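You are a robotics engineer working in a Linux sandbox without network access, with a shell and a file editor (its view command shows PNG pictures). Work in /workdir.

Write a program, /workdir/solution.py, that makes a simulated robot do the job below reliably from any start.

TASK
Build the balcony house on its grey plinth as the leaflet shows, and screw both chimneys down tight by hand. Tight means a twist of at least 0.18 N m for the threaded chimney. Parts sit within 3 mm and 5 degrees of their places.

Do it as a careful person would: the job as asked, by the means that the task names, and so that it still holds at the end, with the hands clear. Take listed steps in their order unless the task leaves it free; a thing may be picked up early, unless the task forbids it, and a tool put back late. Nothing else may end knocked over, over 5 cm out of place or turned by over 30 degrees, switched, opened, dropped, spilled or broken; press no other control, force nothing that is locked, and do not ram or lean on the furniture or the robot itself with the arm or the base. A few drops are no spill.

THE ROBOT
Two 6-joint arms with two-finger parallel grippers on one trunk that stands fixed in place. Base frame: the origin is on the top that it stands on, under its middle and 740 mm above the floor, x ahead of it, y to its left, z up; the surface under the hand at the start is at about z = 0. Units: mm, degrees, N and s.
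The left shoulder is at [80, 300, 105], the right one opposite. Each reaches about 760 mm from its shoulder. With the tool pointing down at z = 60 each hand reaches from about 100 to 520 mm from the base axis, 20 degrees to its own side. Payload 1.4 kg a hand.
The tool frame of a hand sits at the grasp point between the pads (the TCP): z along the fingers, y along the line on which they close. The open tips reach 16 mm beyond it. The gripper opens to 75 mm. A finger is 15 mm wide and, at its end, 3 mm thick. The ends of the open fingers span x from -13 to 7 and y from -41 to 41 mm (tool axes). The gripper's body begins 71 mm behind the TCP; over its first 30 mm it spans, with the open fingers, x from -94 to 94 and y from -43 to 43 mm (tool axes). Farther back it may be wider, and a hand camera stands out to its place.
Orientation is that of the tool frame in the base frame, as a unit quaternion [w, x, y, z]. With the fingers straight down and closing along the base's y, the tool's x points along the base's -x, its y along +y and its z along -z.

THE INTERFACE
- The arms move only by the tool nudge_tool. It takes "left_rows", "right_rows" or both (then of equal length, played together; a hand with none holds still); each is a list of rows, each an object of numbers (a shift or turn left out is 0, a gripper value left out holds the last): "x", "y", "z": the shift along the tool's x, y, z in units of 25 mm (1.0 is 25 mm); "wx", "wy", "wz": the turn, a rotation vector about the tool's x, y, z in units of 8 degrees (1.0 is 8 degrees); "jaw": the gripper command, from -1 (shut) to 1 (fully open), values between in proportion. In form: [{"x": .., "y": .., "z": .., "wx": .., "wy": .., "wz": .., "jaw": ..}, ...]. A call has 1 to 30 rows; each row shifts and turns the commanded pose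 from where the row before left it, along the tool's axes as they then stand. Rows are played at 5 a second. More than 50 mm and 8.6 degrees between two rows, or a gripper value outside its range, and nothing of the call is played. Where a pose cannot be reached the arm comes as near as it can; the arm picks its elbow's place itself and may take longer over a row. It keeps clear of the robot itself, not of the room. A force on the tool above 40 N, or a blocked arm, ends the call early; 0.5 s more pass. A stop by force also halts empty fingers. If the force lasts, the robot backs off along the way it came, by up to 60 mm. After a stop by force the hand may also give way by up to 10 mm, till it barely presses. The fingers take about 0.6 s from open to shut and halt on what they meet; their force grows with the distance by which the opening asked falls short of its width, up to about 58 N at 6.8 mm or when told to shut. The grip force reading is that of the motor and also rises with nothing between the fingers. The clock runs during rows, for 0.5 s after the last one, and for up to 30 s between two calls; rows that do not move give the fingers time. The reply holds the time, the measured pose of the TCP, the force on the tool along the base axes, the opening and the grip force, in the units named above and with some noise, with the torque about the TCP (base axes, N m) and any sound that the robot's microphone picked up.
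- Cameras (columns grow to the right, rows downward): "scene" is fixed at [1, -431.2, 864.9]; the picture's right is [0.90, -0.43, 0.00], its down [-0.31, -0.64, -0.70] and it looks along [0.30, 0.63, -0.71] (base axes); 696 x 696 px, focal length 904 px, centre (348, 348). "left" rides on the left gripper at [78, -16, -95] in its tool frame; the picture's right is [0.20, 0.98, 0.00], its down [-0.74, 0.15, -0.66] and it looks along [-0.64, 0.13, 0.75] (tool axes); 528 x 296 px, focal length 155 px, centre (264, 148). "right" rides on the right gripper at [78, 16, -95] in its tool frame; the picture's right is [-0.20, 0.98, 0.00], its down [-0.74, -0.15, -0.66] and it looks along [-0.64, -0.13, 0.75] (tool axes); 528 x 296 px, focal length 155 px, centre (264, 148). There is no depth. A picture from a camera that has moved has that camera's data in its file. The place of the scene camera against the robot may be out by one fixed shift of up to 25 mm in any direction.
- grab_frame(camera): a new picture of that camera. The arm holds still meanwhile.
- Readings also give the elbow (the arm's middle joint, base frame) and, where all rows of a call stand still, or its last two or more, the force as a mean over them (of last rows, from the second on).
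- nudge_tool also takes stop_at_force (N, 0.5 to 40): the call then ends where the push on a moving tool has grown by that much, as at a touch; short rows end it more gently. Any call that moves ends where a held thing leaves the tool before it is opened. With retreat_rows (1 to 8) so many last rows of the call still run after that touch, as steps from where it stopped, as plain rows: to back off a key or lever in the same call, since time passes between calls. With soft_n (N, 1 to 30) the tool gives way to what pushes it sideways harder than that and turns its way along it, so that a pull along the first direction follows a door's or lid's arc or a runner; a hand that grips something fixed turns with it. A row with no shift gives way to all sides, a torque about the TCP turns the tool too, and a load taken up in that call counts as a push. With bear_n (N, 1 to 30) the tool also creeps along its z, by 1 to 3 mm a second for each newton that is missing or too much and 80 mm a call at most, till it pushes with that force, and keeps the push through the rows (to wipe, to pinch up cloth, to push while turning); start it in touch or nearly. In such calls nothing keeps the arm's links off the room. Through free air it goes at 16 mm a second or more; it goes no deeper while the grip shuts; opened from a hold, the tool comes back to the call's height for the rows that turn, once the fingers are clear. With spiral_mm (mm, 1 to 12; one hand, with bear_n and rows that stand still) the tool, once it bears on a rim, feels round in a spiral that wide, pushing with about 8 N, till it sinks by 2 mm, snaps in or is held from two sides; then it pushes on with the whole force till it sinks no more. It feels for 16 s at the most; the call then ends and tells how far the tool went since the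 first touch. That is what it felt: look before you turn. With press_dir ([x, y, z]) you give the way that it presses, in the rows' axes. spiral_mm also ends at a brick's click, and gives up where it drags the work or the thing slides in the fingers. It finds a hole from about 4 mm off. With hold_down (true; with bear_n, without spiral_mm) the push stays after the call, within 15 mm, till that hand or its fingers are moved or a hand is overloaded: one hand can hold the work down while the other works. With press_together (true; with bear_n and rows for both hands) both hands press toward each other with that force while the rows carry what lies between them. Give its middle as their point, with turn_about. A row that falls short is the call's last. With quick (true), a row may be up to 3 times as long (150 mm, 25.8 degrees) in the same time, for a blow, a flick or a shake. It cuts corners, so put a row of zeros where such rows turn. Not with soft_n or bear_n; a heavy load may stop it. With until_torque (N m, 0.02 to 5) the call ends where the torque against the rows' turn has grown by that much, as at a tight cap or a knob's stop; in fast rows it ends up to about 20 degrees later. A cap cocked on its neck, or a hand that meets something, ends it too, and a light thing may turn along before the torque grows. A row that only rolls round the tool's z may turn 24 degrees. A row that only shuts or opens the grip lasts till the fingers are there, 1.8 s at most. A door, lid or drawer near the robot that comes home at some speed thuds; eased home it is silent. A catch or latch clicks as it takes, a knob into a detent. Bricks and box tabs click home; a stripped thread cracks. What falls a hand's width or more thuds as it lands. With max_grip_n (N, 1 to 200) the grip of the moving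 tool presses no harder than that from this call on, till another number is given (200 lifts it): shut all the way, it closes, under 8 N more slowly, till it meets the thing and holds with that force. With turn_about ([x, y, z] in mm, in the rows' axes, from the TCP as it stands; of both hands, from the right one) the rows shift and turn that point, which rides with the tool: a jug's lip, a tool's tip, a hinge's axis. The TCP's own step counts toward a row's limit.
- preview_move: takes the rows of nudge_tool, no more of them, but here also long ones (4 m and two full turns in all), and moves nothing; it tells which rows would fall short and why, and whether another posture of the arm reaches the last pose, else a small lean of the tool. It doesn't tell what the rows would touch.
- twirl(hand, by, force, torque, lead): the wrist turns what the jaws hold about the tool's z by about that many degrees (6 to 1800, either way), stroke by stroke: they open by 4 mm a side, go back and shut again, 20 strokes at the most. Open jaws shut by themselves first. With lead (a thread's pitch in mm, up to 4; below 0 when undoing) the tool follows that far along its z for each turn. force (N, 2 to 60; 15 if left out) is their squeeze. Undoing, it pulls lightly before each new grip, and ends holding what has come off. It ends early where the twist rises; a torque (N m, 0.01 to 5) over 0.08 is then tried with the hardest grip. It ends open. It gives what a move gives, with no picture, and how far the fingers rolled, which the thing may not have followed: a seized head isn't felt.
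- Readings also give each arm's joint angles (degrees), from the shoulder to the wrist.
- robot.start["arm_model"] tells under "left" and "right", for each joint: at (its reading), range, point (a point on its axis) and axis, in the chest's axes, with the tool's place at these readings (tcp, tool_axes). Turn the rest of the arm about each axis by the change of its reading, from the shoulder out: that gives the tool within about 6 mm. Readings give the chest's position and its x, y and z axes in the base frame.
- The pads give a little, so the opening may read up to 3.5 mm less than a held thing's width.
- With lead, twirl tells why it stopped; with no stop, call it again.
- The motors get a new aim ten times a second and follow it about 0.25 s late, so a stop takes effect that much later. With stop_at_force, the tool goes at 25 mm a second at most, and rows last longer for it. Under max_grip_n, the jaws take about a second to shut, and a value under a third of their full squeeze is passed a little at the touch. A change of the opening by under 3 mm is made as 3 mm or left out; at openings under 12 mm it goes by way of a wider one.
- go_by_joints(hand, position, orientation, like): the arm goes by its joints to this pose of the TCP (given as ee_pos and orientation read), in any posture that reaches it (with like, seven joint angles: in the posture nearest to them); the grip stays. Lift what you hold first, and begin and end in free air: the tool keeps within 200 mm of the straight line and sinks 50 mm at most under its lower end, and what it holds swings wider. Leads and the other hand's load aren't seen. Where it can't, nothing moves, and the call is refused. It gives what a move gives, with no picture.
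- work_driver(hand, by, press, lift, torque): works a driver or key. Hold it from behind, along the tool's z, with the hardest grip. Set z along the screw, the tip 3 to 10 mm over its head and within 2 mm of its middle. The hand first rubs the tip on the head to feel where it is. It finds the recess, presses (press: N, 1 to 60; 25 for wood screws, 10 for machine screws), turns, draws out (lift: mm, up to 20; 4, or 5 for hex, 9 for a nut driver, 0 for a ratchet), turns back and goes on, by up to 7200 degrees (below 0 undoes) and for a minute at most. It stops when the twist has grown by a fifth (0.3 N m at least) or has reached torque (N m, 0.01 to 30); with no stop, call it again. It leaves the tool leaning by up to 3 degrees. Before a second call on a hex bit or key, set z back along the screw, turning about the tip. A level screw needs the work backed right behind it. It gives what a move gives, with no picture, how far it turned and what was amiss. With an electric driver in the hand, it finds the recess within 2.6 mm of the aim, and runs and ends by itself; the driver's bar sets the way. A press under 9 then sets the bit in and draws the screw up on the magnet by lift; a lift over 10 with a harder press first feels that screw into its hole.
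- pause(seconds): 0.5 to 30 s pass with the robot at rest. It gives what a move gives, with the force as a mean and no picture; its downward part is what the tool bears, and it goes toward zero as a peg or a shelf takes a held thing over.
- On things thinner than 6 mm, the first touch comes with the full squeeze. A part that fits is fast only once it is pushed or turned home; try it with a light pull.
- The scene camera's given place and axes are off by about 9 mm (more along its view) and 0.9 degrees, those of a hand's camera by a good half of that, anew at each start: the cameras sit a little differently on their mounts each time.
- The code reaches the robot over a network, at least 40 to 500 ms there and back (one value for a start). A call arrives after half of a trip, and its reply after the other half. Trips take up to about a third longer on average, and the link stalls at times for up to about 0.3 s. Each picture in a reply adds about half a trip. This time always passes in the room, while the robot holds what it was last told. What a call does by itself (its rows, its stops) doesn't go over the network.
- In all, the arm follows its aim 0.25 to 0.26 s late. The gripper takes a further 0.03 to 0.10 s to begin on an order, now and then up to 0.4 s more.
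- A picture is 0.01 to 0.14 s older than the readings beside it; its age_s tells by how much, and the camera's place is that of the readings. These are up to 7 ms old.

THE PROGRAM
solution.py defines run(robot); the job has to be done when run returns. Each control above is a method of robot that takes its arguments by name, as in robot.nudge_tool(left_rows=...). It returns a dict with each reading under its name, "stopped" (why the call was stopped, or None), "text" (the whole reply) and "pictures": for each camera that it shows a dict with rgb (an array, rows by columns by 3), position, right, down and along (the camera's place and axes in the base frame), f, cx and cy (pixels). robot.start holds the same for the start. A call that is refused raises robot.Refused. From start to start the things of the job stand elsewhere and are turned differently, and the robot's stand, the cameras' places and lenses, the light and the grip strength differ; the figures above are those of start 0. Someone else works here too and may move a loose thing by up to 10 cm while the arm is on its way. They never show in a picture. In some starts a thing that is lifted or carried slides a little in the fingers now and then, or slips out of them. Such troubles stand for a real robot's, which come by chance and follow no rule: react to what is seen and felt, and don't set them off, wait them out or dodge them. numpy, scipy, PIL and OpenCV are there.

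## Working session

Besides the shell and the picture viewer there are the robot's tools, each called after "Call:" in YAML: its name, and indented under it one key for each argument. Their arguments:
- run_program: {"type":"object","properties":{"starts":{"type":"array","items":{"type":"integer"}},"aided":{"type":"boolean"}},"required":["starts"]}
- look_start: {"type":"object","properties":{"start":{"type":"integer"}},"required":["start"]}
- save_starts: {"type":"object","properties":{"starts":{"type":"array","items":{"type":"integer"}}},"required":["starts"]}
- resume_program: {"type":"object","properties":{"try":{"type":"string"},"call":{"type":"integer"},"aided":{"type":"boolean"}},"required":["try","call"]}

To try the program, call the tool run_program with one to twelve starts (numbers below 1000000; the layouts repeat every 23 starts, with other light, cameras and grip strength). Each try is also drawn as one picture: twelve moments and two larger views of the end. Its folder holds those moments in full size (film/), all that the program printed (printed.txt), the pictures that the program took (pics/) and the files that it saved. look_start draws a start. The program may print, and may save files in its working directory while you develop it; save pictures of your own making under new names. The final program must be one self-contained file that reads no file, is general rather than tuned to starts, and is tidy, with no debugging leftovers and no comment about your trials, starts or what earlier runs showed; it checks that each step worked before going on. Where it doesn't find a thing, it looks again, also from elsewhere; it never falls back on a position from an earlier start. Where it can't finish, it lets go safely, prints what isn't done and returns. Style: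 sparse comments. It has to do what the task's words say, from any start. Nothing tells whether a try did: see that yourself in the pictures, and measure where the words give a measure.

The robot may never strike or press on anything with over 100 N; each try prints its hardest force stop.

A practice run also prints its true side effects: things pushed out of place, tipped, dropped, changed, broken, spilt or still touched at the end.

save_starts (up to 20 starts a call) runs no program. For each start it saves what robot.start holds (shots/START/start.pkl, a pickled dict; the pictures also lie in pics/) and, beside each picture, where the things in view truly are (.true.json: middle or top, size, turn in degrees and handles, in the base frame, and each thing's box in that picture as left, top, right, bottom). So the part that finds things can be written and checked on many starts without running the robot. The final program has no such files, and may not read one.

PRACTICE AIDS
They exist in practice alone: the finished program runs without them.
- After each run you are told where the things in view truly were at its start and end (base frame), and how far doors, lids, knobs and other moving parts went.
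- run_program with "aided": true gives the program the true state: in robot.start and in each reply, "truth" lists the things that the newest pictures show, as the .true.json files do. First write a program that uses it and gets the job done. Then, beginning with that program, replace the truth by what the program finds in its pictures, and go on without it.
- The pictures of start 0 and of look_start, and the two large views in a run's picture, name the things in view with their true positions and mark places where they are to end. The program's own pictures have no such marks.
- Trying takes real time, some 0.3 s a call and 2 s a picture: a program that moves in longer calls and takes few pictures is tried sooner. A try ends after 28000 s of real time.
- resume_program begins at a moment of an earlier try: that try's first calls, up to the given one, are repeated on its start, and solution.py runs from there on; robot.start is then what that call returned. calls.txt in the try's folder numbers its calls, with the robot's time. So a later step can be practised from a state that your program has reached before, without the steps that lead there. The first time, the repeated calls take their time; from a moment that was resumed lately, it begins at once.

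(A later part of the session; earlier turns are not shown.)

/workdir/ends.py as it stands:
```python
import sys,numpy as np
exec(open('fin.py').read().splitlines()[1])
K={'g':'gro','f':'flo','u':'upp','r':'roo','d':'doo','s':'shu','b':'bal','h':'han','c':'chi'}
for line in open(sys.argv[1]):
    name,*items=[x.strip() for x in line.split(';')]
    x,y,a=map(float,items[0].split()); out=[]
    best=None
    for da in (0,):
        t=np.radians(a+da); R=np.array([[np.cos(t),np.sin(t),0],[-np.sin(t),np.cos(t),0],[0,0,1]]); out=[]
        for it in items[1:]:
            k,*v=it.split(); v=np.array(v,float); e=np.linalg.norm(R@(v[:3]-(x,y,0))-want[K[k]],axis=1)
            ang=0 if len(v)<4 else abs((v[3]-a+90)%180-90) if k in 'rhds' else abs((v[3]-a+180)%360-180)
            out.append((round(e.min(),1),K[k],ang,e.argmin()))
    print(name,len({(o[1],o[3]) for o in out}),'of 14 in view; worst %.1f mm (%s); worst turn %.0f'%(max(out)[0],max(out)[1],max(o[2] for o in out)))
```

Call:
run_program:
  starts: [212,213,214,215,216,217,218,219,220,221,222,223]

```text
start 212: the program ran to its end; ended at 1328 s after 887 calls; force stops 0; side effects: none; picture: runs/045_start212/film.png
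truly, at the start (base frame, mm): house plinth middle [399.0, 206.0, 106.0], turned -90.0 degrees; ground storey middle [177.0, 405.0, 35.0], turned 67.0 degrees; balcony floor middle [348.0, 408.0, 9.0], turned 168.0 degrees; upper storey middle [291.0, 575.0, 36.0], turned 108.0 degrees; tiled roof middle [400.0, 605.0, 18.0], turned -90.0 degrees; house door middle [430.0, -5.0, 38.0], turned -90.0 degrees; balcony shutter middle [430.0, 53.0, 38.0], turned -90.0 degrees; balcony shutter middle [430.0, -63.0, 38.0], turned -90.0 degrees; baluster middle [478.0, 345.0, 20.0], turned -97.0 degrees; baluster middle [485.0, 85.0, 20.0], turned 100.0 degrees; baluster middle [251.0, 52.0, 20.0], turned 115.0 degrees; baluster middle [268.0, 171.0, 20.0], turned 40.0 degrees; handrail middle [504.0, 606.0, 6.0], turned -92.0 degrees; threaded chimney middle [181.0, 117.0, 15.0], turned 76.0 degrees; threaded chimney middle [292.0, 95.0, 15.0], turned 17.0 degrees; bus bumper middle [407.0, -286.0, 7.0], turned -90.0 degrees
truly, at the end (base frame, mm): house plinth middle [400.0, 217.0, 106.0], turned -56.0 degrees; ground storey middle [423.0, 232.0, 55.0], turned -56.0 degrees; balcony floor middle [404.0, 220.0, 99.0], turned -57.0 degrees; upper storey middle [422.0, 233.0, 133.0], turned -57.0 degrees; tiled roof middle [424.0, 233.0, 187.0], turned 124.0 degrees; house door middle [411.0, 224.0, 57.0], turned -56.0 degrees; balcony shutter middle [394.0, 249.0, 133.0], turned -57.0 degrees; balcony shutter middle [425.0, 199.0, 133.0], turned -57.0 degrees; baluster middle [402.0, 155.0, 118.0], turned -139.0 degrees; baluster middle [363.0, 214.0, 118.0], turned 70.0 degrees; baluster middle [383.0, 185.0, 118.0], turned 134.0 degrees; baluster middle [343.0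, 245.0, 118.0], turned 49.0 degrees; handrail middle [372.0, 199.0, 135.0], turned 124.0 degrees; threaded chimney middle [448.0, 195.0, 220.0], turned 163.0 degrees; threaded chimney middle [398.0, 270.0, 220.0], turned 34.0 degrees
The house is built and both chimneys are tight.

start 213: the program ran to its end; ended at 1502 s after 874 calls; force stops 0; side effects: none; picture: runs/045_start213/film.png
truly, at the start (base frame, mm): house plinth middle [409.0, 184.0, 106.0], turned -88.0 degrees; ground storey middle [156.0, 621.0, 35.0], turned -44.0 degrees; balcony floor middle [297.0, 469.0, 9.0], turned -96.0 degrees; upper storey middle [487.0, 542.0, 36.0], turned -100.0 degrees; tiled roof middle [343.0, 670.0, 18.0], turned 114.0 degrees; house door middle [430.0, -5.0, 38.0], turned -90.0 degrees; balcony shutter middle [430.0, 53.0, 38.0], turned -90.0 degrees; balcony shutter middle [430.0, -63.0, 38.0], turned -90.0 degrees; baluster middle [172.0, 196.0, 20.0], turned -152.0 degrees; baluster middle [204.0, 169.0, 20.0], turned -171.0 degrees; baluster middle [508.0, 54.0, 20.0], turned -107.0 degrees; baluster middle [502.0, 111.0, 20.0], turned -91.0 degrees; handrail middle [473.0, 361.0, 6.0], turned -69.0 degrees; threaded chimney middle [257.0, 317.0, 15.0], turned -136.0 degrees; threaded chimney middle [313.0, 99.0, 15.0], turned -3.0 degrees; bus bumper middle [407.0, -286.0, 7.0], turned -90.0 degrees
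truly, at the end (base frame, mm): house plinth middle [406.0, 195.0, 106.0], turned -57.0 degrees; ground storey middle [429.0, 210.0, 55.0], turned -57.0 degrees; balcony floor middle [411.0, 198.0, 99.0], turned -57.0 degrees; upper storey middle [430.0, 210.0, 133.0], turned -57.0 degrees; tiled roof middle [430.0, 211.0, 187.0], turned -57.0 degrees; house door middle [416.0, 203.0, 57.0], turned -57.0 degrees; balcony shutter middle [401.0, 227.0, 133.0], turned -57.0 degrees; balcony shutter middle [433.0, 178.0, 133.0], turned -57.0 degrees; baluster middle [409.0, 132.0, 118.0], turned -144.0 degrees; baluster middle [350.0, 223.0, 118.0], turned 97.0 degrees; baluster middle [389.0, 163.0, 118.0], turned -138.0 degrees; baluster middle [370.0, 192.0, 118.0], turned -173.0 degrees; handrail middle [379.0, 177.0, 135.0], turned -57.0 degrees; threaded chimney middle [406.0, 248.0, 220.0], turned 123.0 degrees; threaded chimney middle [454.0, 172.0, 220.0], turned -57.0 degrees; wheel set middle [225.0, -288.0, 20.0], turned -90.0 degrees
The house is built and both chimneys are tight.

start 214: the program ran to its end; ended at 4629 s after 2127 calls; force stops 0; side effects: none; picture: runs/045_start214/film.png
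truly, at the start (base frame, mm): house plinth middle [378.0, -181.0, 106.0], turned 27.0 degrees; ground storey middle [237.0, 196.0, 35.0], turned 60.0 degrees; balcony floor middle [318.0, 7.0, 9.0], turned -90.0 degrees; upper storey middle [497.0, 75.0, 36.0], turned -177.0 degrees; tiled roof middle [379.0, 269.0, 18.0], turned 86.0 degrees; house door middle [430.0, -405.0, 38.0], turned -90.0 degrees; balcony shutter middle [430.0, -347.0, 38.0], turned -90.0 degrees; balcony shutter middle [430.0, -463.0, 38.0], turned -90.0 degrees; baluster middle [481.0, -514.0, 20.0], turned -62.0 degrees; baluster middle [225.0, -283.0, 20.0], turned -136.0 degrees; baluster middle [473.0, -359.0, 20.0], turned -126.0 degrees; baluster middle [556.0, -498.0, 20.0], turned 82.0 degrees; handrail middle [162.0, -131.0, 6.0], turned -78.0 degrees; threaded chimney middle [239.0, -149.0, 15.0], turned -106.0 degrees; threaded chimney middle [284.0, -338.0, 15.0], turned -21.0 degrees; lacquer tin middle [490.0, 345.0, 31.0], turned -90.0 degrees
truly, at the end (base frame, mm): house plinth middle [388.0, -179.0, 106.0], turned -10.0 degrees; ground storey middle [393.0, -151.0, 55.0], turned -10.0 degrees; balcony floor middle [389.0, -174.0, 99.0], turned -9.0 degrees; upper storey middle [393.0, -152.0, 133.0], turned -9.0 degrees; tiled roof middle [393.0, -152.0, 187.0], turned -9.0 degrees; house door middle [390.0, -166.0, 57.0], turned -10.0 degrees; balcony shutter middle [361.0, -163.0, 133.0], turned -9.0 degrees; balcony shutter middle [419.0, -171.0, 133.0], turned -9.0 degrees; baluster middle [401.0, -213.0, 118.0], turned -26.0 degrees; baluster middle [330.0, -203.0, 118.0], turned 172.0 degrees; baluster middle [366.0, -209.0, 118.0], turned -103.0 degrees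; baluster middle [437.0, -219.0, 118.0], turned 102.0 degrees; handrail middle [384.0, -211.0, 135.0], turned 172.0 degrees; threaded chimney middle [348.0, -144.0, 220.0], turned -97.0 degrees; threaded chimney middle [437.0, -159.0, 220.0], turned -104.0 degrees; bus bonnet middle [222.0, -605.0, 14.0], turned -90.0 degrees
Setback: a part has been moved
Setback: the chimney is not in its place
Setback: the chimney is not to be found
Setback: the chimney is not to be found
Setback: the chimney is not where it was
Setback: the chimney is not to be found
Setback: the chimney is not to be found
The house is built and both chimneys are tight.

start 215: the program ran to its end; ended at 1054 s after 806 calls; force stops 0; side effects: none; picture: runs/045_start215/film.png
truly, at the start (base frame, mm): house plinth middle [412.0, 193.0, 106.0], turned -104.0 degrees; ground storey middle [275.0, 684.0, 35.0], turned 70.0 degrees; balcony floor middle [193.0, 438.0, 9.0], turned 67.0 degrees; upper storey middle [433.0, 419.0, 36.0], turned -94.0 degrees; tiled roof middle [546.0, 519.0, 18.0], turned -101.0 degrees; house door middle [430.0, -5.0, 38.0], turned -90.0 degrees; balcony shutter middle [430.0, 53.0, 38.0], turned -90.0 degrees; balcony shutter middle [430.0, -63.0, 38.0], turned -90.0 degrees; baluster middle [306.0, -124.0, 20.0], turned -75.0 degrees; baluster middle [292.0, 190.0, 20.0], turned 43.0 degrees; baluster middle [294.0, 90.0, 20.0], turned -150.0 degrees; baluster middle [241.0, 30.0, 20.0], turned -111.0 degrees; handrail middle [211.0, 207.0, 6.0], turned 77.0 degrees; threaded chimney middle [137.0, 309.0, 15.0], turned 75.0 degrees; threaded chimney middle [282.0, 145.0, 15.0], turned 173.0 degrees; bus bumper middle [407.0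, -286.0, 7.0], turned -90.0 degrees
truly, at the end (base frame, mm): house plinth middle [404.0, 201.0, 106.0], turned -56.0 degrees; ground storey middle [427.0, 215.0, 55.0], turned -57.0 degrees; balcony floor middle [409.0, 205.0, 99.0], turned -56.0 degrees; upper storey middle [427.0, 215.0, 133.0], turned -56.0 degrees; tiled roof middle [428.0, 216.0, 187.0], turned 124.0 degrees; house door middle [415.0, 207.0, 57.0], turned -57.0 degrees; balcony shutter middle [397.0, 231.0, 133.0], turned -56.0 degrees; balcony shutter middle [430.0, 182.0, 133.0], turned -56.0 degrees; baluster middle [407.0, 139.0, 118.0], turned -61.0 degrees; baluster middle [347.0, 229.0, 118.0], turned 5.0 degrees; baluster middle [367.0, 199.0, 118.0], turned -142.0 degrees; baluster middle [387.0, 169.0, 118.0], turned 63.0 degrees; handrail middle [377.0, 184.0, 135.0], turned 124.0 degrees; threaded chimney middle [452.0, 179.0, 220.0], turned 170.0 degrees; threaded chimney middle [402.0, 254.0, 220.0], turned 129.0 degrees; bus chassis middle [215.0, -480.0, 19.0], turned -90.0 degrees
The house is built and both chimneys are tight.

start 216: the program ran to its end; ended at 1331 s after 789 calls; force stops 0; side effects: none; picture: runs/045_start216/film.png
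truly, at the start (base frame, mm): house plinth middle [432.0, 205.0, 106.0], turned 175.0 degrees; ground storey middle [178.0, 442.0, 35.0], turned 101.0 degrees; balcony floor middle [300.0, 446.0, 9.0], turned -93.0 degrees; upper storey middle [463.0, 364.0, 36.0], turned -99.0 degrees; tiled roof middle [479.0, 576.0, 18.0], turned -89.0 degrees; house door middle [430.0, -5.0, 38.0], turned -90.0 degrees; balcony shutter middle [430.0, 53.0, 38.0], turned -90.0 degrees; balcony shutter middle [430.0, -63.0, 38.0], turned -90.0 degrees; baluster middle [411.0, -122.0, 20.0], turned -103.0 degrees; baluster middle [307.0, 32.0, 20.0], turned -19.0 degrees; baluster middle [233.0, 18.0, 20.0], turned 158.0 degrees; baluster middle [173.0, 172.0, 20.0], turned -125.0 degrees; handrail middle [385.0, 389.0, 6.0], turned -90.0 degrees; threaded chimney middle [146.0, 224.0, 15.0], turned 81.0 degrees; threaded chimney middle [222.0, 132.0, 15.0], turned -35.0 degrees; bus bumper middle [407.0, -286.0, 7.0], turned -90.0 degrees
truly, at the end (base frame, mm): house plinth middle [383.0, 182.0, 106.0], turned -165.0 degrees; ground storey middle [390.0, 155.0, 55.0], turned -165.0 degrees; balcony floor middle [384.0, 176.0, 99.0], turned -165.0 degrees; upper storey middle [390.0, 156.0, 133.0], turned -164.0 degrees; tiled roof middle [390.0, 156.0, 187.0], turned -165.0 degrees; house door middle [386.0, 170.0, 57.0], turned -165.0 degrees; balcony shutter middle [414.0, 179.0, 133.0], turned -164.0 degrees; balcony shutter middle [357.0, 162.0, 133.0], turned -164.0 degrees; baluster middle [322.0, 198.0, 118.0], turned -40.0 degrees; baluster middle [426.0, 226.0, 118.0], turned -116.0 degrees; baluster middle [356.0, 207.0, 118.0], turned 60.0 degrees; baluster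 middle [391.0, 217.0, 118.0], turned 133.0 degrees; handrail middle [374.0, 213.0, 135.0], turned -165.0 degrees; threaded chimney middle [347.0, 143.0, 220.0], turned 146.0 degrees; threaded chimney middle [434.0, 167.0, 220.0], turned -77.0 degrees; wheel set middle [225.0, -288.0, 20.0], turned -90.0 degrees
The house is built and both chimneys are tight.

start 217: the program ran to its end; ended at 1192 s after 835 calls; force stops 0; side effects: none; picture: runs/045_start217/film.png
truly, at the start (base frame, mm): house plinth middle [433.0, 87.0, 106.0], turned -79.0 degrees; ground storey middle [215.0, 427.0, 35.0], turned 139.0 degrees; balcony floor middle [244.0, 265.0, 9.0], turned 29.0 degrees; upper storey middle [456.0, 315.0, 36.0], turned -31.0 degrees; tiled roof middle [397.0, 534.0, 18.0], turned -3.0 degrees; house door middle [430.0, -105.0, 38.0], turned -90.0 degrees; balcony shutter middle [430.0, -47.0, 38.0], turned -90.0 degrees; balcony shutter middle [430.0, -163.0, 38.0], turned -90.0 degrees; baluster middle [509.0, -34.0, 20.0], turned 157.0 degrees; baluster middle [209.0, 56.0, 20.0], turned 54.0 degrees; baluster middle [174.0, 61.0, 20.0], turned 11.0 degrees; baluster middle [504.0, -79.0, 20.0], turned 1.0 degrees; handrail middle [492.0, 428.0, 6.0], turned 155.0 degrees; threaded chimney middle [243.0, 124.0, 15.0], turned 44.0 degrees; threaded chimney middle [289.0, 71.0, 15.0], turned 106.0 degrees; bus roof middle [380.0, -305.0, 13.0], turned 0.0 degrees
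truly, at the end (base frame, mm): house plinth middle [395.0, 110.0, 106.0], turned -66.0 degrees; ground storey middle [420.0, 120.0, 55.0], turned -66.0 degrees; balcony floor middle [399.0, 111.0, 99.0], turned -66.0 degrees; upper storey middle [421.0, 121.0, 133.0], turned -66.0 degrees; tiled roof middle [421.0, 122.0, 187.0], turned -66.0 degrees; house door middle [405.0, 113.0, 57.0], turned -66.0 degrees; balcony shutter middle [395.0, 143.0, 133.0], turned -66.0 degrees; balcony shutter middle [419.0, 87.0, 133.0], turned -66.0 degrees; baluster middle [373.0, 79.0, 118.0], turned 117.0 degrees; baluster middle [343.0, 145.0, 118.0], turned -132.0 degrees; baluster middle [358.0, 112.0, 118.0], turned -1.0 degrees; baluster middle [388.0, 46.0, 118.0], turned -22.0 degrees; handrail middle [366.0, 95.0, 135.0], turned 114.0 degrees; threaded chimney middle [439.0, 81.0, 220.0], turned -26.0 degrees; threaded chimney middle [402.0, 163.0, 220.0], turned 70.0 degrees; bus chassis middle [215.0, -580.0, 19.0], turned -90.0 degrees
Setback: the ground storey slipped out of the fingers
The house is built and both chimneys are tight.

start 218: the program ran to its end; ended at 1042 s after 784 calls; force stops 0; side effects: none; picture: runs/045_start218/film.png
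truly, at the start (base frame, mm): house plinth middle [395.0, 221.0, 106.0], turned -94.0 degrees; ground storey middle [298.0, 590.0, 35.0], turned -19.0 degrees; balcony floor middle [213.0, 417.0, 9.0], turned -128.0 degrees; upper storey middle [454.0, 362.0, 36.0], turned 6.0 degrees; tiled roof middle [526.0, 562.0, 18.0], turned -157.0 degrees; house door middle [430.0, -5.0, 38.0], turned -90.0 degrees; balcony shutter middle [430.0, 53.0, 38.0], turned -90.0 degrees; balcony shutter middle [430.0, -63.0, 38.0], turned -90.0 degrees; baluster middle [532.0, -83.0, 20.0], turned -13.0 degrees; baluster middle [511.0, 153.0, 20.0], turned -146.0 degrees; baluster middle [392.0, 103.0, 20.0], turned 26.0 degrees; baluster middle [314.0, 84.0, 20.0], turned 88.0 degrees; handrail middle [228.0, 129.0, 6.0], turned 96.0 degrees; threaded chimney middle [295.0, 269.0, 15.0], turned 133.0 degrees; threaded chimney middle [290.0, 185.0, 15.0], turned -165.0 degrees; bus bumper middle [407.0, -286.0, 7.0], turned -90.0 degrees
truly, at the end (base frame, mm): house plinth middle [412.0, 299.0, 106.0], turned -38.0 degrees; ground storey middle [429.0, 322.0, 55.0], turned -38.0 degrees; balcony floor middle [416.0, 302.0, 99.0], turned -38.0 degrees; upper storey middle [429.0, 321.0, 133.0], turned -38.0 degrees; tiled roof middle [430.0, 321.0, 187.0], turned 142.0 degrees; house door middle [420.0, 310.0, 57.0], turned -38.0 degrees; balcony shutter middle [397.0, 328.0, 133.0], turned -38.0 degrees; balcony shutter middle [443.0, 290.0, 133.0], turned -38.0 degrees; baluster middle [436.0, 239.0, 118.0], turned 3.0 degrees; baluster middle [379.0, 284.0, 118.0], turned -152.0 degrees; baluster middle [350.0, 306.0, 118.0], turned 33.0 degrees; baluster middle [407.0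, 262.0, 118.0], turned 106.0 degrees; handrail middle [392.0, 273.0, 135.0], turned 142.0 degrees; threaded chimney middle [394.0, 349.0, 220.0], turned 94.0 degrees; threaded chimney middle [465.0, 294.0, 220.0], turned 129.0 degrees
The house is built and both chimneys are tight.

start 219: the program ran to its end; ended at 1031 s after 787 calls; force stops 0; side effects: none; picture: runs/045_start219/film.png
truly, at the start (base frame, mm): house plinth middle [373.0, -220.0, 106.0], turned -88.0 degrees; ground storey middle [566.0, 175.0, 35.0], turned 128.0 degrees; balcony floor middle [271.0, -16.0, 9.0], turned -161.0 degrees; upper storey middle [491.0, -31.0, 36.0], turned -84.0 degrees; tiled roof middle [290.0, 248.0, 18.0], turned -166.0 degrees; house door middle [430.0, -405.0, 38.0], turned -90.0 degrees; balcony shutter middle [430.0, -347.0, 38.0], turned -90.0 degrees; balcony shutter middle [430.0, -463.0, 38.0], turned -90.0 degrees; baluster middle [492.0, -286.0, 20.0], turned 61.0 degrees; baluster middle [159.0, -432.0, 20.0], turned 138.0 degrees; baluster middle [508.0, -249.0, 20.0], turned -81.0 degrees; baluster middle [247.0, -154.0, 20.0], turned 119.0 degrees; handrail middle [398.0, -39.0, 6.0], turned -94.0 degrees; threaded chimney middle [242.0, -235.0, 15.0], turned 30.0 degrees; threaded chimney middle [232.0, -363.0, 15.0], turned -90.0 degrees; lacquer tin middle [490.0, 345.0, 31.0], turned -90.0 degrees
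truly, at the end (base frame, mm): house plinth middle [384.0, -190.0, 106.0], turned -127.0 degrees; ground storey middle [405.0, -207.0, 55.0], turned -127.0 degrees; balcony floor middle [387.0, -194.0, 99.0], turned -127.0 degrees; upper storey middle [405.0, -207.0, 133.0], turned -127.0 degrees; tiled roof middle [406.0, -207.0, 187.0], turned 53.0 degrees; balcony shutter middle [411.0, -173.0, 133.0], turned -127.0 degrees; balcony shutter middle [375.0, -222.0, 133.0], turned -127.0 degrees; baluster middle [346.0, -186.0, 118.0], turned 58.0 degrees; baluster middle [325.0, -215.0, 118.0], turned -5.0 degrees; baluster middle [368.0, -157.0, 118.0], turned -100.0 degrees; baluster middle [390.0, -129.0, 118.0], turned 111.0 degrees; handrail middle [357.0, -171.0, 135.0], turned -127.0 degrees; threaded chimney middle [433.0, -172.0, 220.0], turned 55.0 degrees; threaded chimney middle [379.0, -243.0, 220.0], turned -43.0 degrees; bus bonnet middle [222.0, -605.0, 14.0], turned -90.0 degrees; wheel set middle [225.0, -688.0, 20.0], turned -90.0 degrees
The house is built and both chimneys are tight.

start 220: the program ran to its end; ended at 1544 s after 989 calls; force stops 0; side effects: none; picture: runs/045_start220/film.png
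truly, at the start (base frame, mm): house plinth middle [412.0, -198.0, 106.0], turned 57.0 degrees; ground storey middle [142.0, 91.0, 35.0], turned -96.0 degrees; balcony floor middle [283.0, 15.0, 9.0], turned 30.0 degrees; upper storey middle [542.0, 107.0, 36.0], turned -20.0 degrees; tiled roof middle [326.0, 234.0, 18.0], turned -86.0 degrees; house door middle [430.0, -405.0, 38.0], turned -90.0 degrees; balcony shutter middle [430.0, -347.0, 38.0], turned -90.0 degrees; balcony shutter middle [430.0, -463.0, 38.0], turned -90.0 degrees; baluster middle [418.0, -499.0, 20.0], turned 15.0 degrees; baluster middle [282.0, -262.0, 20.0], turned -77.0 degrees; baluster middle [235.0, -399.0, 20.0], turned 28.0 degrees; baluster middle [260.0, -332.0, 20.0], turned 66.0 degrees; handrail middle [426.0, 4.0, 6.0], turned -80.0 degrees; threaded chimney middle [160.0, -216.0, 15.0], turned 9.0 degrees; threaded chimney middle [238.0, -287.0, 15.0], turned 13.0 degrees; lacquer tin middle [490.0, 345.0, 31.0], turned -90.0 degrees
truly, at the end (base frame, mm): house plinth middle [393.0, -198.0, 106.0], turned -21.0 degrees; ground storey middle [404.0, -172.0, 55.0], turned -22.0 degrees; balcony floor middle [394.0, -192.0, 99.0], turned -21.0 degrees; upper storey middle [402.0, -172.0, 133.0], turned -22.0 degrees; tiled roof middle [402.0, -172.0, 187.0], turned 158.0 degrees; balcony shutter middle [368.0, -175.0, 133.0], turned -22.0 degrees; baluster middle [331.0, -207.0, 118.0], turned -126.0 degrees; handrail middle [381.0, -227.0, 135.0], turned 159.0 degrees; threaded chimney middle [445.0, -188.0, 220.0], turned -121.0 degrees; threaded chimney middle [361.0, -155.0, 220.0], turned 65.0 degrees; bus bonnet middle [222.0, -605.0, 14.0], turned -90.0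 degrees; wheel set middle [225.0, -688.0, 20.0], turned -90.0 degrees; wheel set middle [317.0, -688.0, 20.0], turned -90.0 degrees; bus roof middle [380.0, -605.0, 13.0], turned 0.0 degrees; bus bumper middle [407.0, -686.0, 7.0], turned -90.0 degrees; bus chassis middle [215.0, -880.0, 19.0], turned -90.0 degrees
Setback: the ground storey could not be reached
Setback: the baluster slipped out of the fingers
The house is built and both chimneys are tight.

start 221: the program ran to its end; ended at 1114 s after 770 calls; force stops 0; side effects: none; picture: runs/045_start221/film.png
truly, at the start (base frame, mm): house plinth middle [368.0, 197.0, 106.0], turned -93.0 degrees; ground storey middle [201.0, 561.0, 35.0], turned 173.0 degrees; balcony floor middle [274.0, 391.0, 9.0], turned 135.0 degrees; upper storey middle [461.0, 388.0, 36.0], turned -82.0 degrees; tiled roof middle [410.0, 606.0, 18.0], turned 98.0 degrees; house door middle [430.0, -5.0, 38.0], turned -90.0 degrees; balcony shutter middle [430.0, 53.0, 38.0], turned -90.0 degrees; balcony shutter middle [430.0, -63.0, 38.0], turned -90.0 degrees; baluster middle [351.0, -123.0, 20.0], turned 25.0 degrees; baluster middle [228.0, 17.0, 20.0], turned -69.0 degrees; baluster middle [234.0, 91.0, 20.0], turned -5.0 degrees; baluster middle [482.0, 195.0, 20.0], turned 133.0 degrees; handrail middle [395.0, 400.0, 6.0], turned -91.0 degrees; threaded chimney middle [186.0, 160.0, 15.0], turned -41.0 degrees; threaded chimney middle [253.0, 129.0, 15.0], turned 164.0 degrees; bus bumper middle [407.0, -286.0, 7.0], turned -90.0 degrees
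truly, at the end (base frame, mm): house plinth middle [388.0, 199.0, 106.0], turned -56.0 degrees; ground storey middle [412.0, 215.0, 55.0], turned -57.0 degrees; balcony floor middle [393.0, 203.0, 99.0], turned -57.0 degrees; upper storey middle [411.0, 215.0, 133.0], turned -57.0 degrees; tiled roof middle [411.0, 216.0, 187.0], turned -57.0 degrees; house door middle [399.0, 206.0, 57.0], turned -57.0 degrees; balcony shutter middle [382.0, 232.0, 133.0], turned -58.0 degrees; balcony shutter middle [414.0, 182.0, 133.0], turned -58.0 degrees; baluster middle [391.0, 137.0, 118.0], turned 45.0 degrees; baluster middle [371.0, 168.0, 118.0], turned -51.0 degrees; baluster middle [352.0, 198.0, 118.0], turned 19.0 degrees; baluster middle [332.0, 229.0, 118.0], turned -92.0 degrees; handrail middle [362.0, 183.0, 135.0], turned -57.0 degrees; threaded chimney middle [437.0, 178.0, 220.0], turned 27.0 degrees; threaded chimney middle [387.0, 252.0, 220.0], turned 129.0 degrees
The house is built and both chimneys are tight.

start 222: the program ran to its end; ended at 1106 s after 849 calls; force stops 0; side effects: none; picture: runs/045_start222/film.png
truly, at the start (base frame, mm): house plinth middle [338.0, -190.0, 106.0], turned -94.0 degrees; ground storey middle [114.0, -45.0, 35.0], turned 85.0 degrees; balcony floor middle [312.0, 5.0, 9.0], turned -90.0 degrees; upper storey middle [470.0, 8.0, 36.0], turned -99.0 degrees; tiled roof middle [401.0, 199.0, 18.0], turned -128.0 degrees; house door middle [430.0, -405.0, 38.0], turned -90.0 degrees; balcony shutter middle [430.0, -347.0, 38.0], turned -90.0 degrees; balcony shutter middle [430.0, -463.0, 38.0], turned -90.0 degrees; baluster middle [167.0, -341.0, 20.0], turned -171.0 degrees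; baluster middle [488.0, -267.0, 20.0], turned -130.0 degrees; baluster middle [235.0, -200.0, 20.0], turned 101.0 degrees; baluster middle [490.0, -235.0, 20.0], turned -168.0 degrees; handrail middle [398.0, 12.0, 6.0], turned -85.0 degrees; threaded chimney middle [180.0, -161.0, 15.0], turned -97.0 degrees; threaded chimney middle [188.0, -258.0, 15.0], turned 87.0 degrees; lacquer tin middle [490.0, 345.0, 31.0], turned -90.0 degrees
truly, at the end (base frame, mm): house plinth middle [393.0, -193.0, 106.0], turned -127.0 degrees; ground storey middle [416.0, -210.0, 55.0], turned -127.0 degrees; balcony floor middle [397.0, -197.0, 99.0], turned -127.0 degrees; upper storey middle [414.0, -210.0, 133.0], turned -127.0 degrees; tiled roof middle [414.0, -210.0, 187.0], turned -127.0 degrees; house door middle [403.0, -201.0, 57.0], turned -127.0 degrees; balcony shutter middle [421.0, -177.0, 133.0], turned -127.0 degrees; balcony shutter middle [384.0, -224.0, 133.0], turned -127.0 degrees; baluster middle [334.0, -217.0, 118.0], turned 47.0 degrees; baluster middle [356.0, -188.0, 118.0], turned -132.0 degrees; baluster middle [378.0, -160.0, 118.0], turned -174.0 degrees; baluster middle [399.0, -132.0, 118.0], turned 70.0 degrees; handrail middle [367.0, -175.0, 135.0], turned -128.0 degrees; threaded chimney middle [442.0, -174.0, 220.0], turned -129.0 degrees; threaded chimney middle [388.0, -246.0, 220.0], turned 137.0 degrees; bus bonnet middle [222.0, -605.0, 14.0], turned -90.0 degrees
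The house is built and both chimneys are tight.

start 223: the program ran to its end; ended at 1215 s after 906 calls; force stops 0; side effects: none; picture: runs/045_start223/film.png
truly, at the start (base frame, mm): house plinth middle [423.0, -189.0, 106.0], turned 11.0 degrees; ground storey middle [250.0, 163.0, 35.0], turned 5.0 degrees; balcony floor middle [195.0, 9.0, 9.0], turned -62.0 degrees; upper storey middle [581.0, 168.0, 36.0], turned -96.0 degrees; tiled roof middle [256.0, 286.0, 18.0], turned 6.0 degrees; house door middle [430.0, -405.0, 38.0], turned -90.0 degrees; balcony shutter middle [430.0, -347.0, 38.0], turned -90.0 degrees; balcony shutter middle [430.0, -463.0, 38.0], turned -90.0 degrees; baluster middle [504.0, -323.0, 20.0], turned 152.0 degrees; baluster middle [310.0, -303.0, 20.0], turned 42.0 degrees; baluster middle [278.0, -139.0, 20.0], turned 172.0 degrees; baluster middle [496.0, -470.0, 20.0], turned 22.0 degrees; handrail middle [233.0, -208.0, 6.0], turned 171.0 degrees; threaded chimney middle [206.0, -141.0, 15.0], turned -26.0 degrees; threaded chimney middle [163.0, -286.0, 15.0], turned 88.0 degrees; lacquer tin middle [490.0, 345.0, 31.0], turned -90.0 degrees
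truly, at the end (base frame, mm): house plinth middle [416.0, -183.0, 106.0], turned -22.0 degrees; ground storey middle [427.0, -156.0, 55.0], turned -22.0 degrees; balcony floor middle [417.0, -178.0, 99.0], turned -22.0 degrees; upper storey middle [426.0, -156.0, 133.0], turned -22.0 degrees; tiled roof middle [426.0, -157.0, 187.0], turned 158.0 degrees; baluster middle [353.0, -192.0, 118.0], turned -71.0 degrees; handrail middle [403.0, -212.0, 135.0], turned 158.0 degrees; threaded chimney middle [384.0, -140.0, 220.0], turned -24.0 degrees; threaded chimney middle [468.0, -173.0, 220.0], turned -24.0 degrees; bus bonnet middle [222.0, -605.0, 14.0], turned -90.0 degrees; wheel set middle [225.0, -688.0, 20.0], turned -90.0 degrees; wheel set middle [317.0, -688.0, 20.0], turned -90.0 degrees; bus roof middle [380.0, -605.0, 13.0], turned 0.0 degrees; bus bumper middle [407.0, -686.0, 7.0], turned -90.0 degrees; bus chassis middle [215.0, -880.0, 19.0], turned -90.0 degrees
Setback: a part has been moved
The house is built and both chimneys are tight.
```

```bash
cd /workdir; cmp solution.py old/solution_045.py && echo same; cat > e045.txt <<'E'
212;400 217 -56;g 423 232 55 -56;f 404 220 99 -57;u 422 233 133 -57;r 424 233 187 124;d 411 224 57 -56;s 394 249 133 -57;s 425 199 133 -57;b 402 155 118;b 363 214 118;b 383 185 118;b 343 245 118;h 372 199 135 124;c 448 195 220;c 398 270 220
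213;406 195 -57;g 429 210 55 -57;f 411 198 99 -57;u 430 210 133 -57;r 430 211 187 -57;d 416 203 57 -57;s 401 227 133 -57;s 433 178 133 -57;b 409 132 118;b 350 223 118;b 389 163 118;b 370 192 118;h 379 177 135 -57;c 406 248 220;c 454 172 220
214;388 -179 -10;g 393 -151 55 -10;f 389 -174 99 -9;u 393 -152 133 -9;r 393 -152 187 -9;d 390 -166 57 -10;s 361 -163 133 -9;s 419 -171 133 -9;b 401 -213 118;b 330 -203 118;b 366 -209 118;b 437 -219 118;h 384 -211 135 172;c 348 -144 220;c 437 -159 220
215;404 201 -56;g 427 215 55 -57;f 409 205 99 -56;u 427 215 133 -56;r 428 216 187 124;d 415 207 57 -57;s 397 231 133 -56;s 430 182 133 -56;b 407 139 118;b 347 229 118;b 367 199 118;b 387 169 118;h 377 184 135 124;c 452 179 220;c 402 254 220
216;383 182 -165;g 390 155 55 -165;f 384 176 99 -165;u 390 156 133 -164;r 390 156 187 -165;d 386 170 57 -165;s 414 179 133 -164;s 357 162 133 -164;b 322 198 118;b 426 226 118;b 356 207 118;b 391 217 118;h 374 213 135 -165;c 347 143 220;c 434 167 220
217;395 110 -66;g 420 120 55 -66;f 399 111 99 -66;u 421 121 133 -66;r 421 122 187 -66;d 405 113 57 -66;s 395 143 133 -66;s 419 87 133 -66;b 373 79 118;b 343 145 118;b 358 112 118;b 388 46 118;h 366 95 135 114;c 439 81 220;c 402 163 220
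218;412 299 -38;g 429 322 55 -38;f 416 302 99 -38;u 429 321 133 -38;r 430 321 187 142;d 420 310 57 -38;s 397 328 133 -38;s 443 290 133 -38;b 436 239 118;b 379 284 118;b 350 306 118;b 407 262 118;h 392 273 135 142;c 394 349 220;c 465 294 220
219;384 -190 -127;g 405 -207 55 -127;f 387 -194 99 -127;u 405 -207 133 -127;r 406 -207 187 53;s 411 -173 133 -127;s 375 -222 133 -127;b 346 -186 118;b 325 -215 118;b 368 -157 118;b 390 -129 118;h 357 -171 135 -127;c 433 -172 220;c 379 -243 220
220;393 -198 -21;g 404 -172 55 -22;f 394 -192 99 -21;u 402 -172 133 -22;r 402 -172 187 158;s 368 -175 133 -22;b 331 -207 118;h 381 -227 135 159;c 445 -188 220;c 361 -155 220
221;388 199 -56;g 412 215 55 -57;f 393 203 99 -57;u 411 215 133 -57;r 411 216 187 -57;d 399 206 57 -57;s 382 232 133 -58;s 414 182 133 -58;b 391 137 118;b 371 168 118;b 352 198 118;b 332 229 118;h 362 183 135 -57;c 437 178 220;c 387 252 220
222;393 -193 -127;g 416 -210 55 -127;f 397 -197 99 -127;u 414 -210 133 -127;r 414 -210 187 -127;d 403 -201 57 -127;s 421 -177 133 -127;s 384 -224 133 -127;b 334 -217 118;b 356 -188 118;b 378 -160 118;b 399 -132 118;h 367 -175 135 -128;c 442 -174 220;c 388 -246 220
223;416 -183 -22;g 427 -156 55 -22;f 417 -178 99 -22;u 426 -156 133 -22;r 426 -157 187 158;b 353 -192 118;h 403 -212 135 158;c 384 -140 220;c 468 -173 220
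E
python ends.py e045.txt; python lfmove.py 045; python front.py 045
```

```text
same
212 14 of 14 in view; worst 2.1 mm (shu); worst turn 1
213 14 of 14 in view; worst 1.4 mm (shu); worst turn 0
214 14 of 14 in view; worst 2.1 mm (bal); worst turn 2
215 14 of 14 in view; worst 2.0 mm (shu); worst turn 1
216 14 of 14 in view; worst 1.9 mm (bal); worst turn 1
217 14 of 14 in view; worst 2.6 mm (doo); worst turn 0
218 14 of 14 in view; worst 2.0 mm (bal); worst turn 0
219 13 of 14 in view; worst 1.9 mm (bal); worst turn 0
220 9 of 14 in view; worst 1.6 mm (shu); worst turn 1
221 14 of 14 in view; worst 3.2 mm (bal); worst turn 2
222 14 of 14 in view; worst 1.7 mm (bal); worst turn 1
223 8 of 14 in view; worst 1.5 mm (upp); worst turn 0
045 212:0.2(277) 213:0.2(142) 214:0.2(133)/0.1(64) 215:0.2(106) 216:0.2(257) 217:0.1(351) 218:0.2(335) 219:0.2(188)/0.2(66) 220:0.1(323)/0.0(90) 221:0.1(480) 222:0.1(267)/0.2(99) 223:0.1(93)/0.1(16)
```

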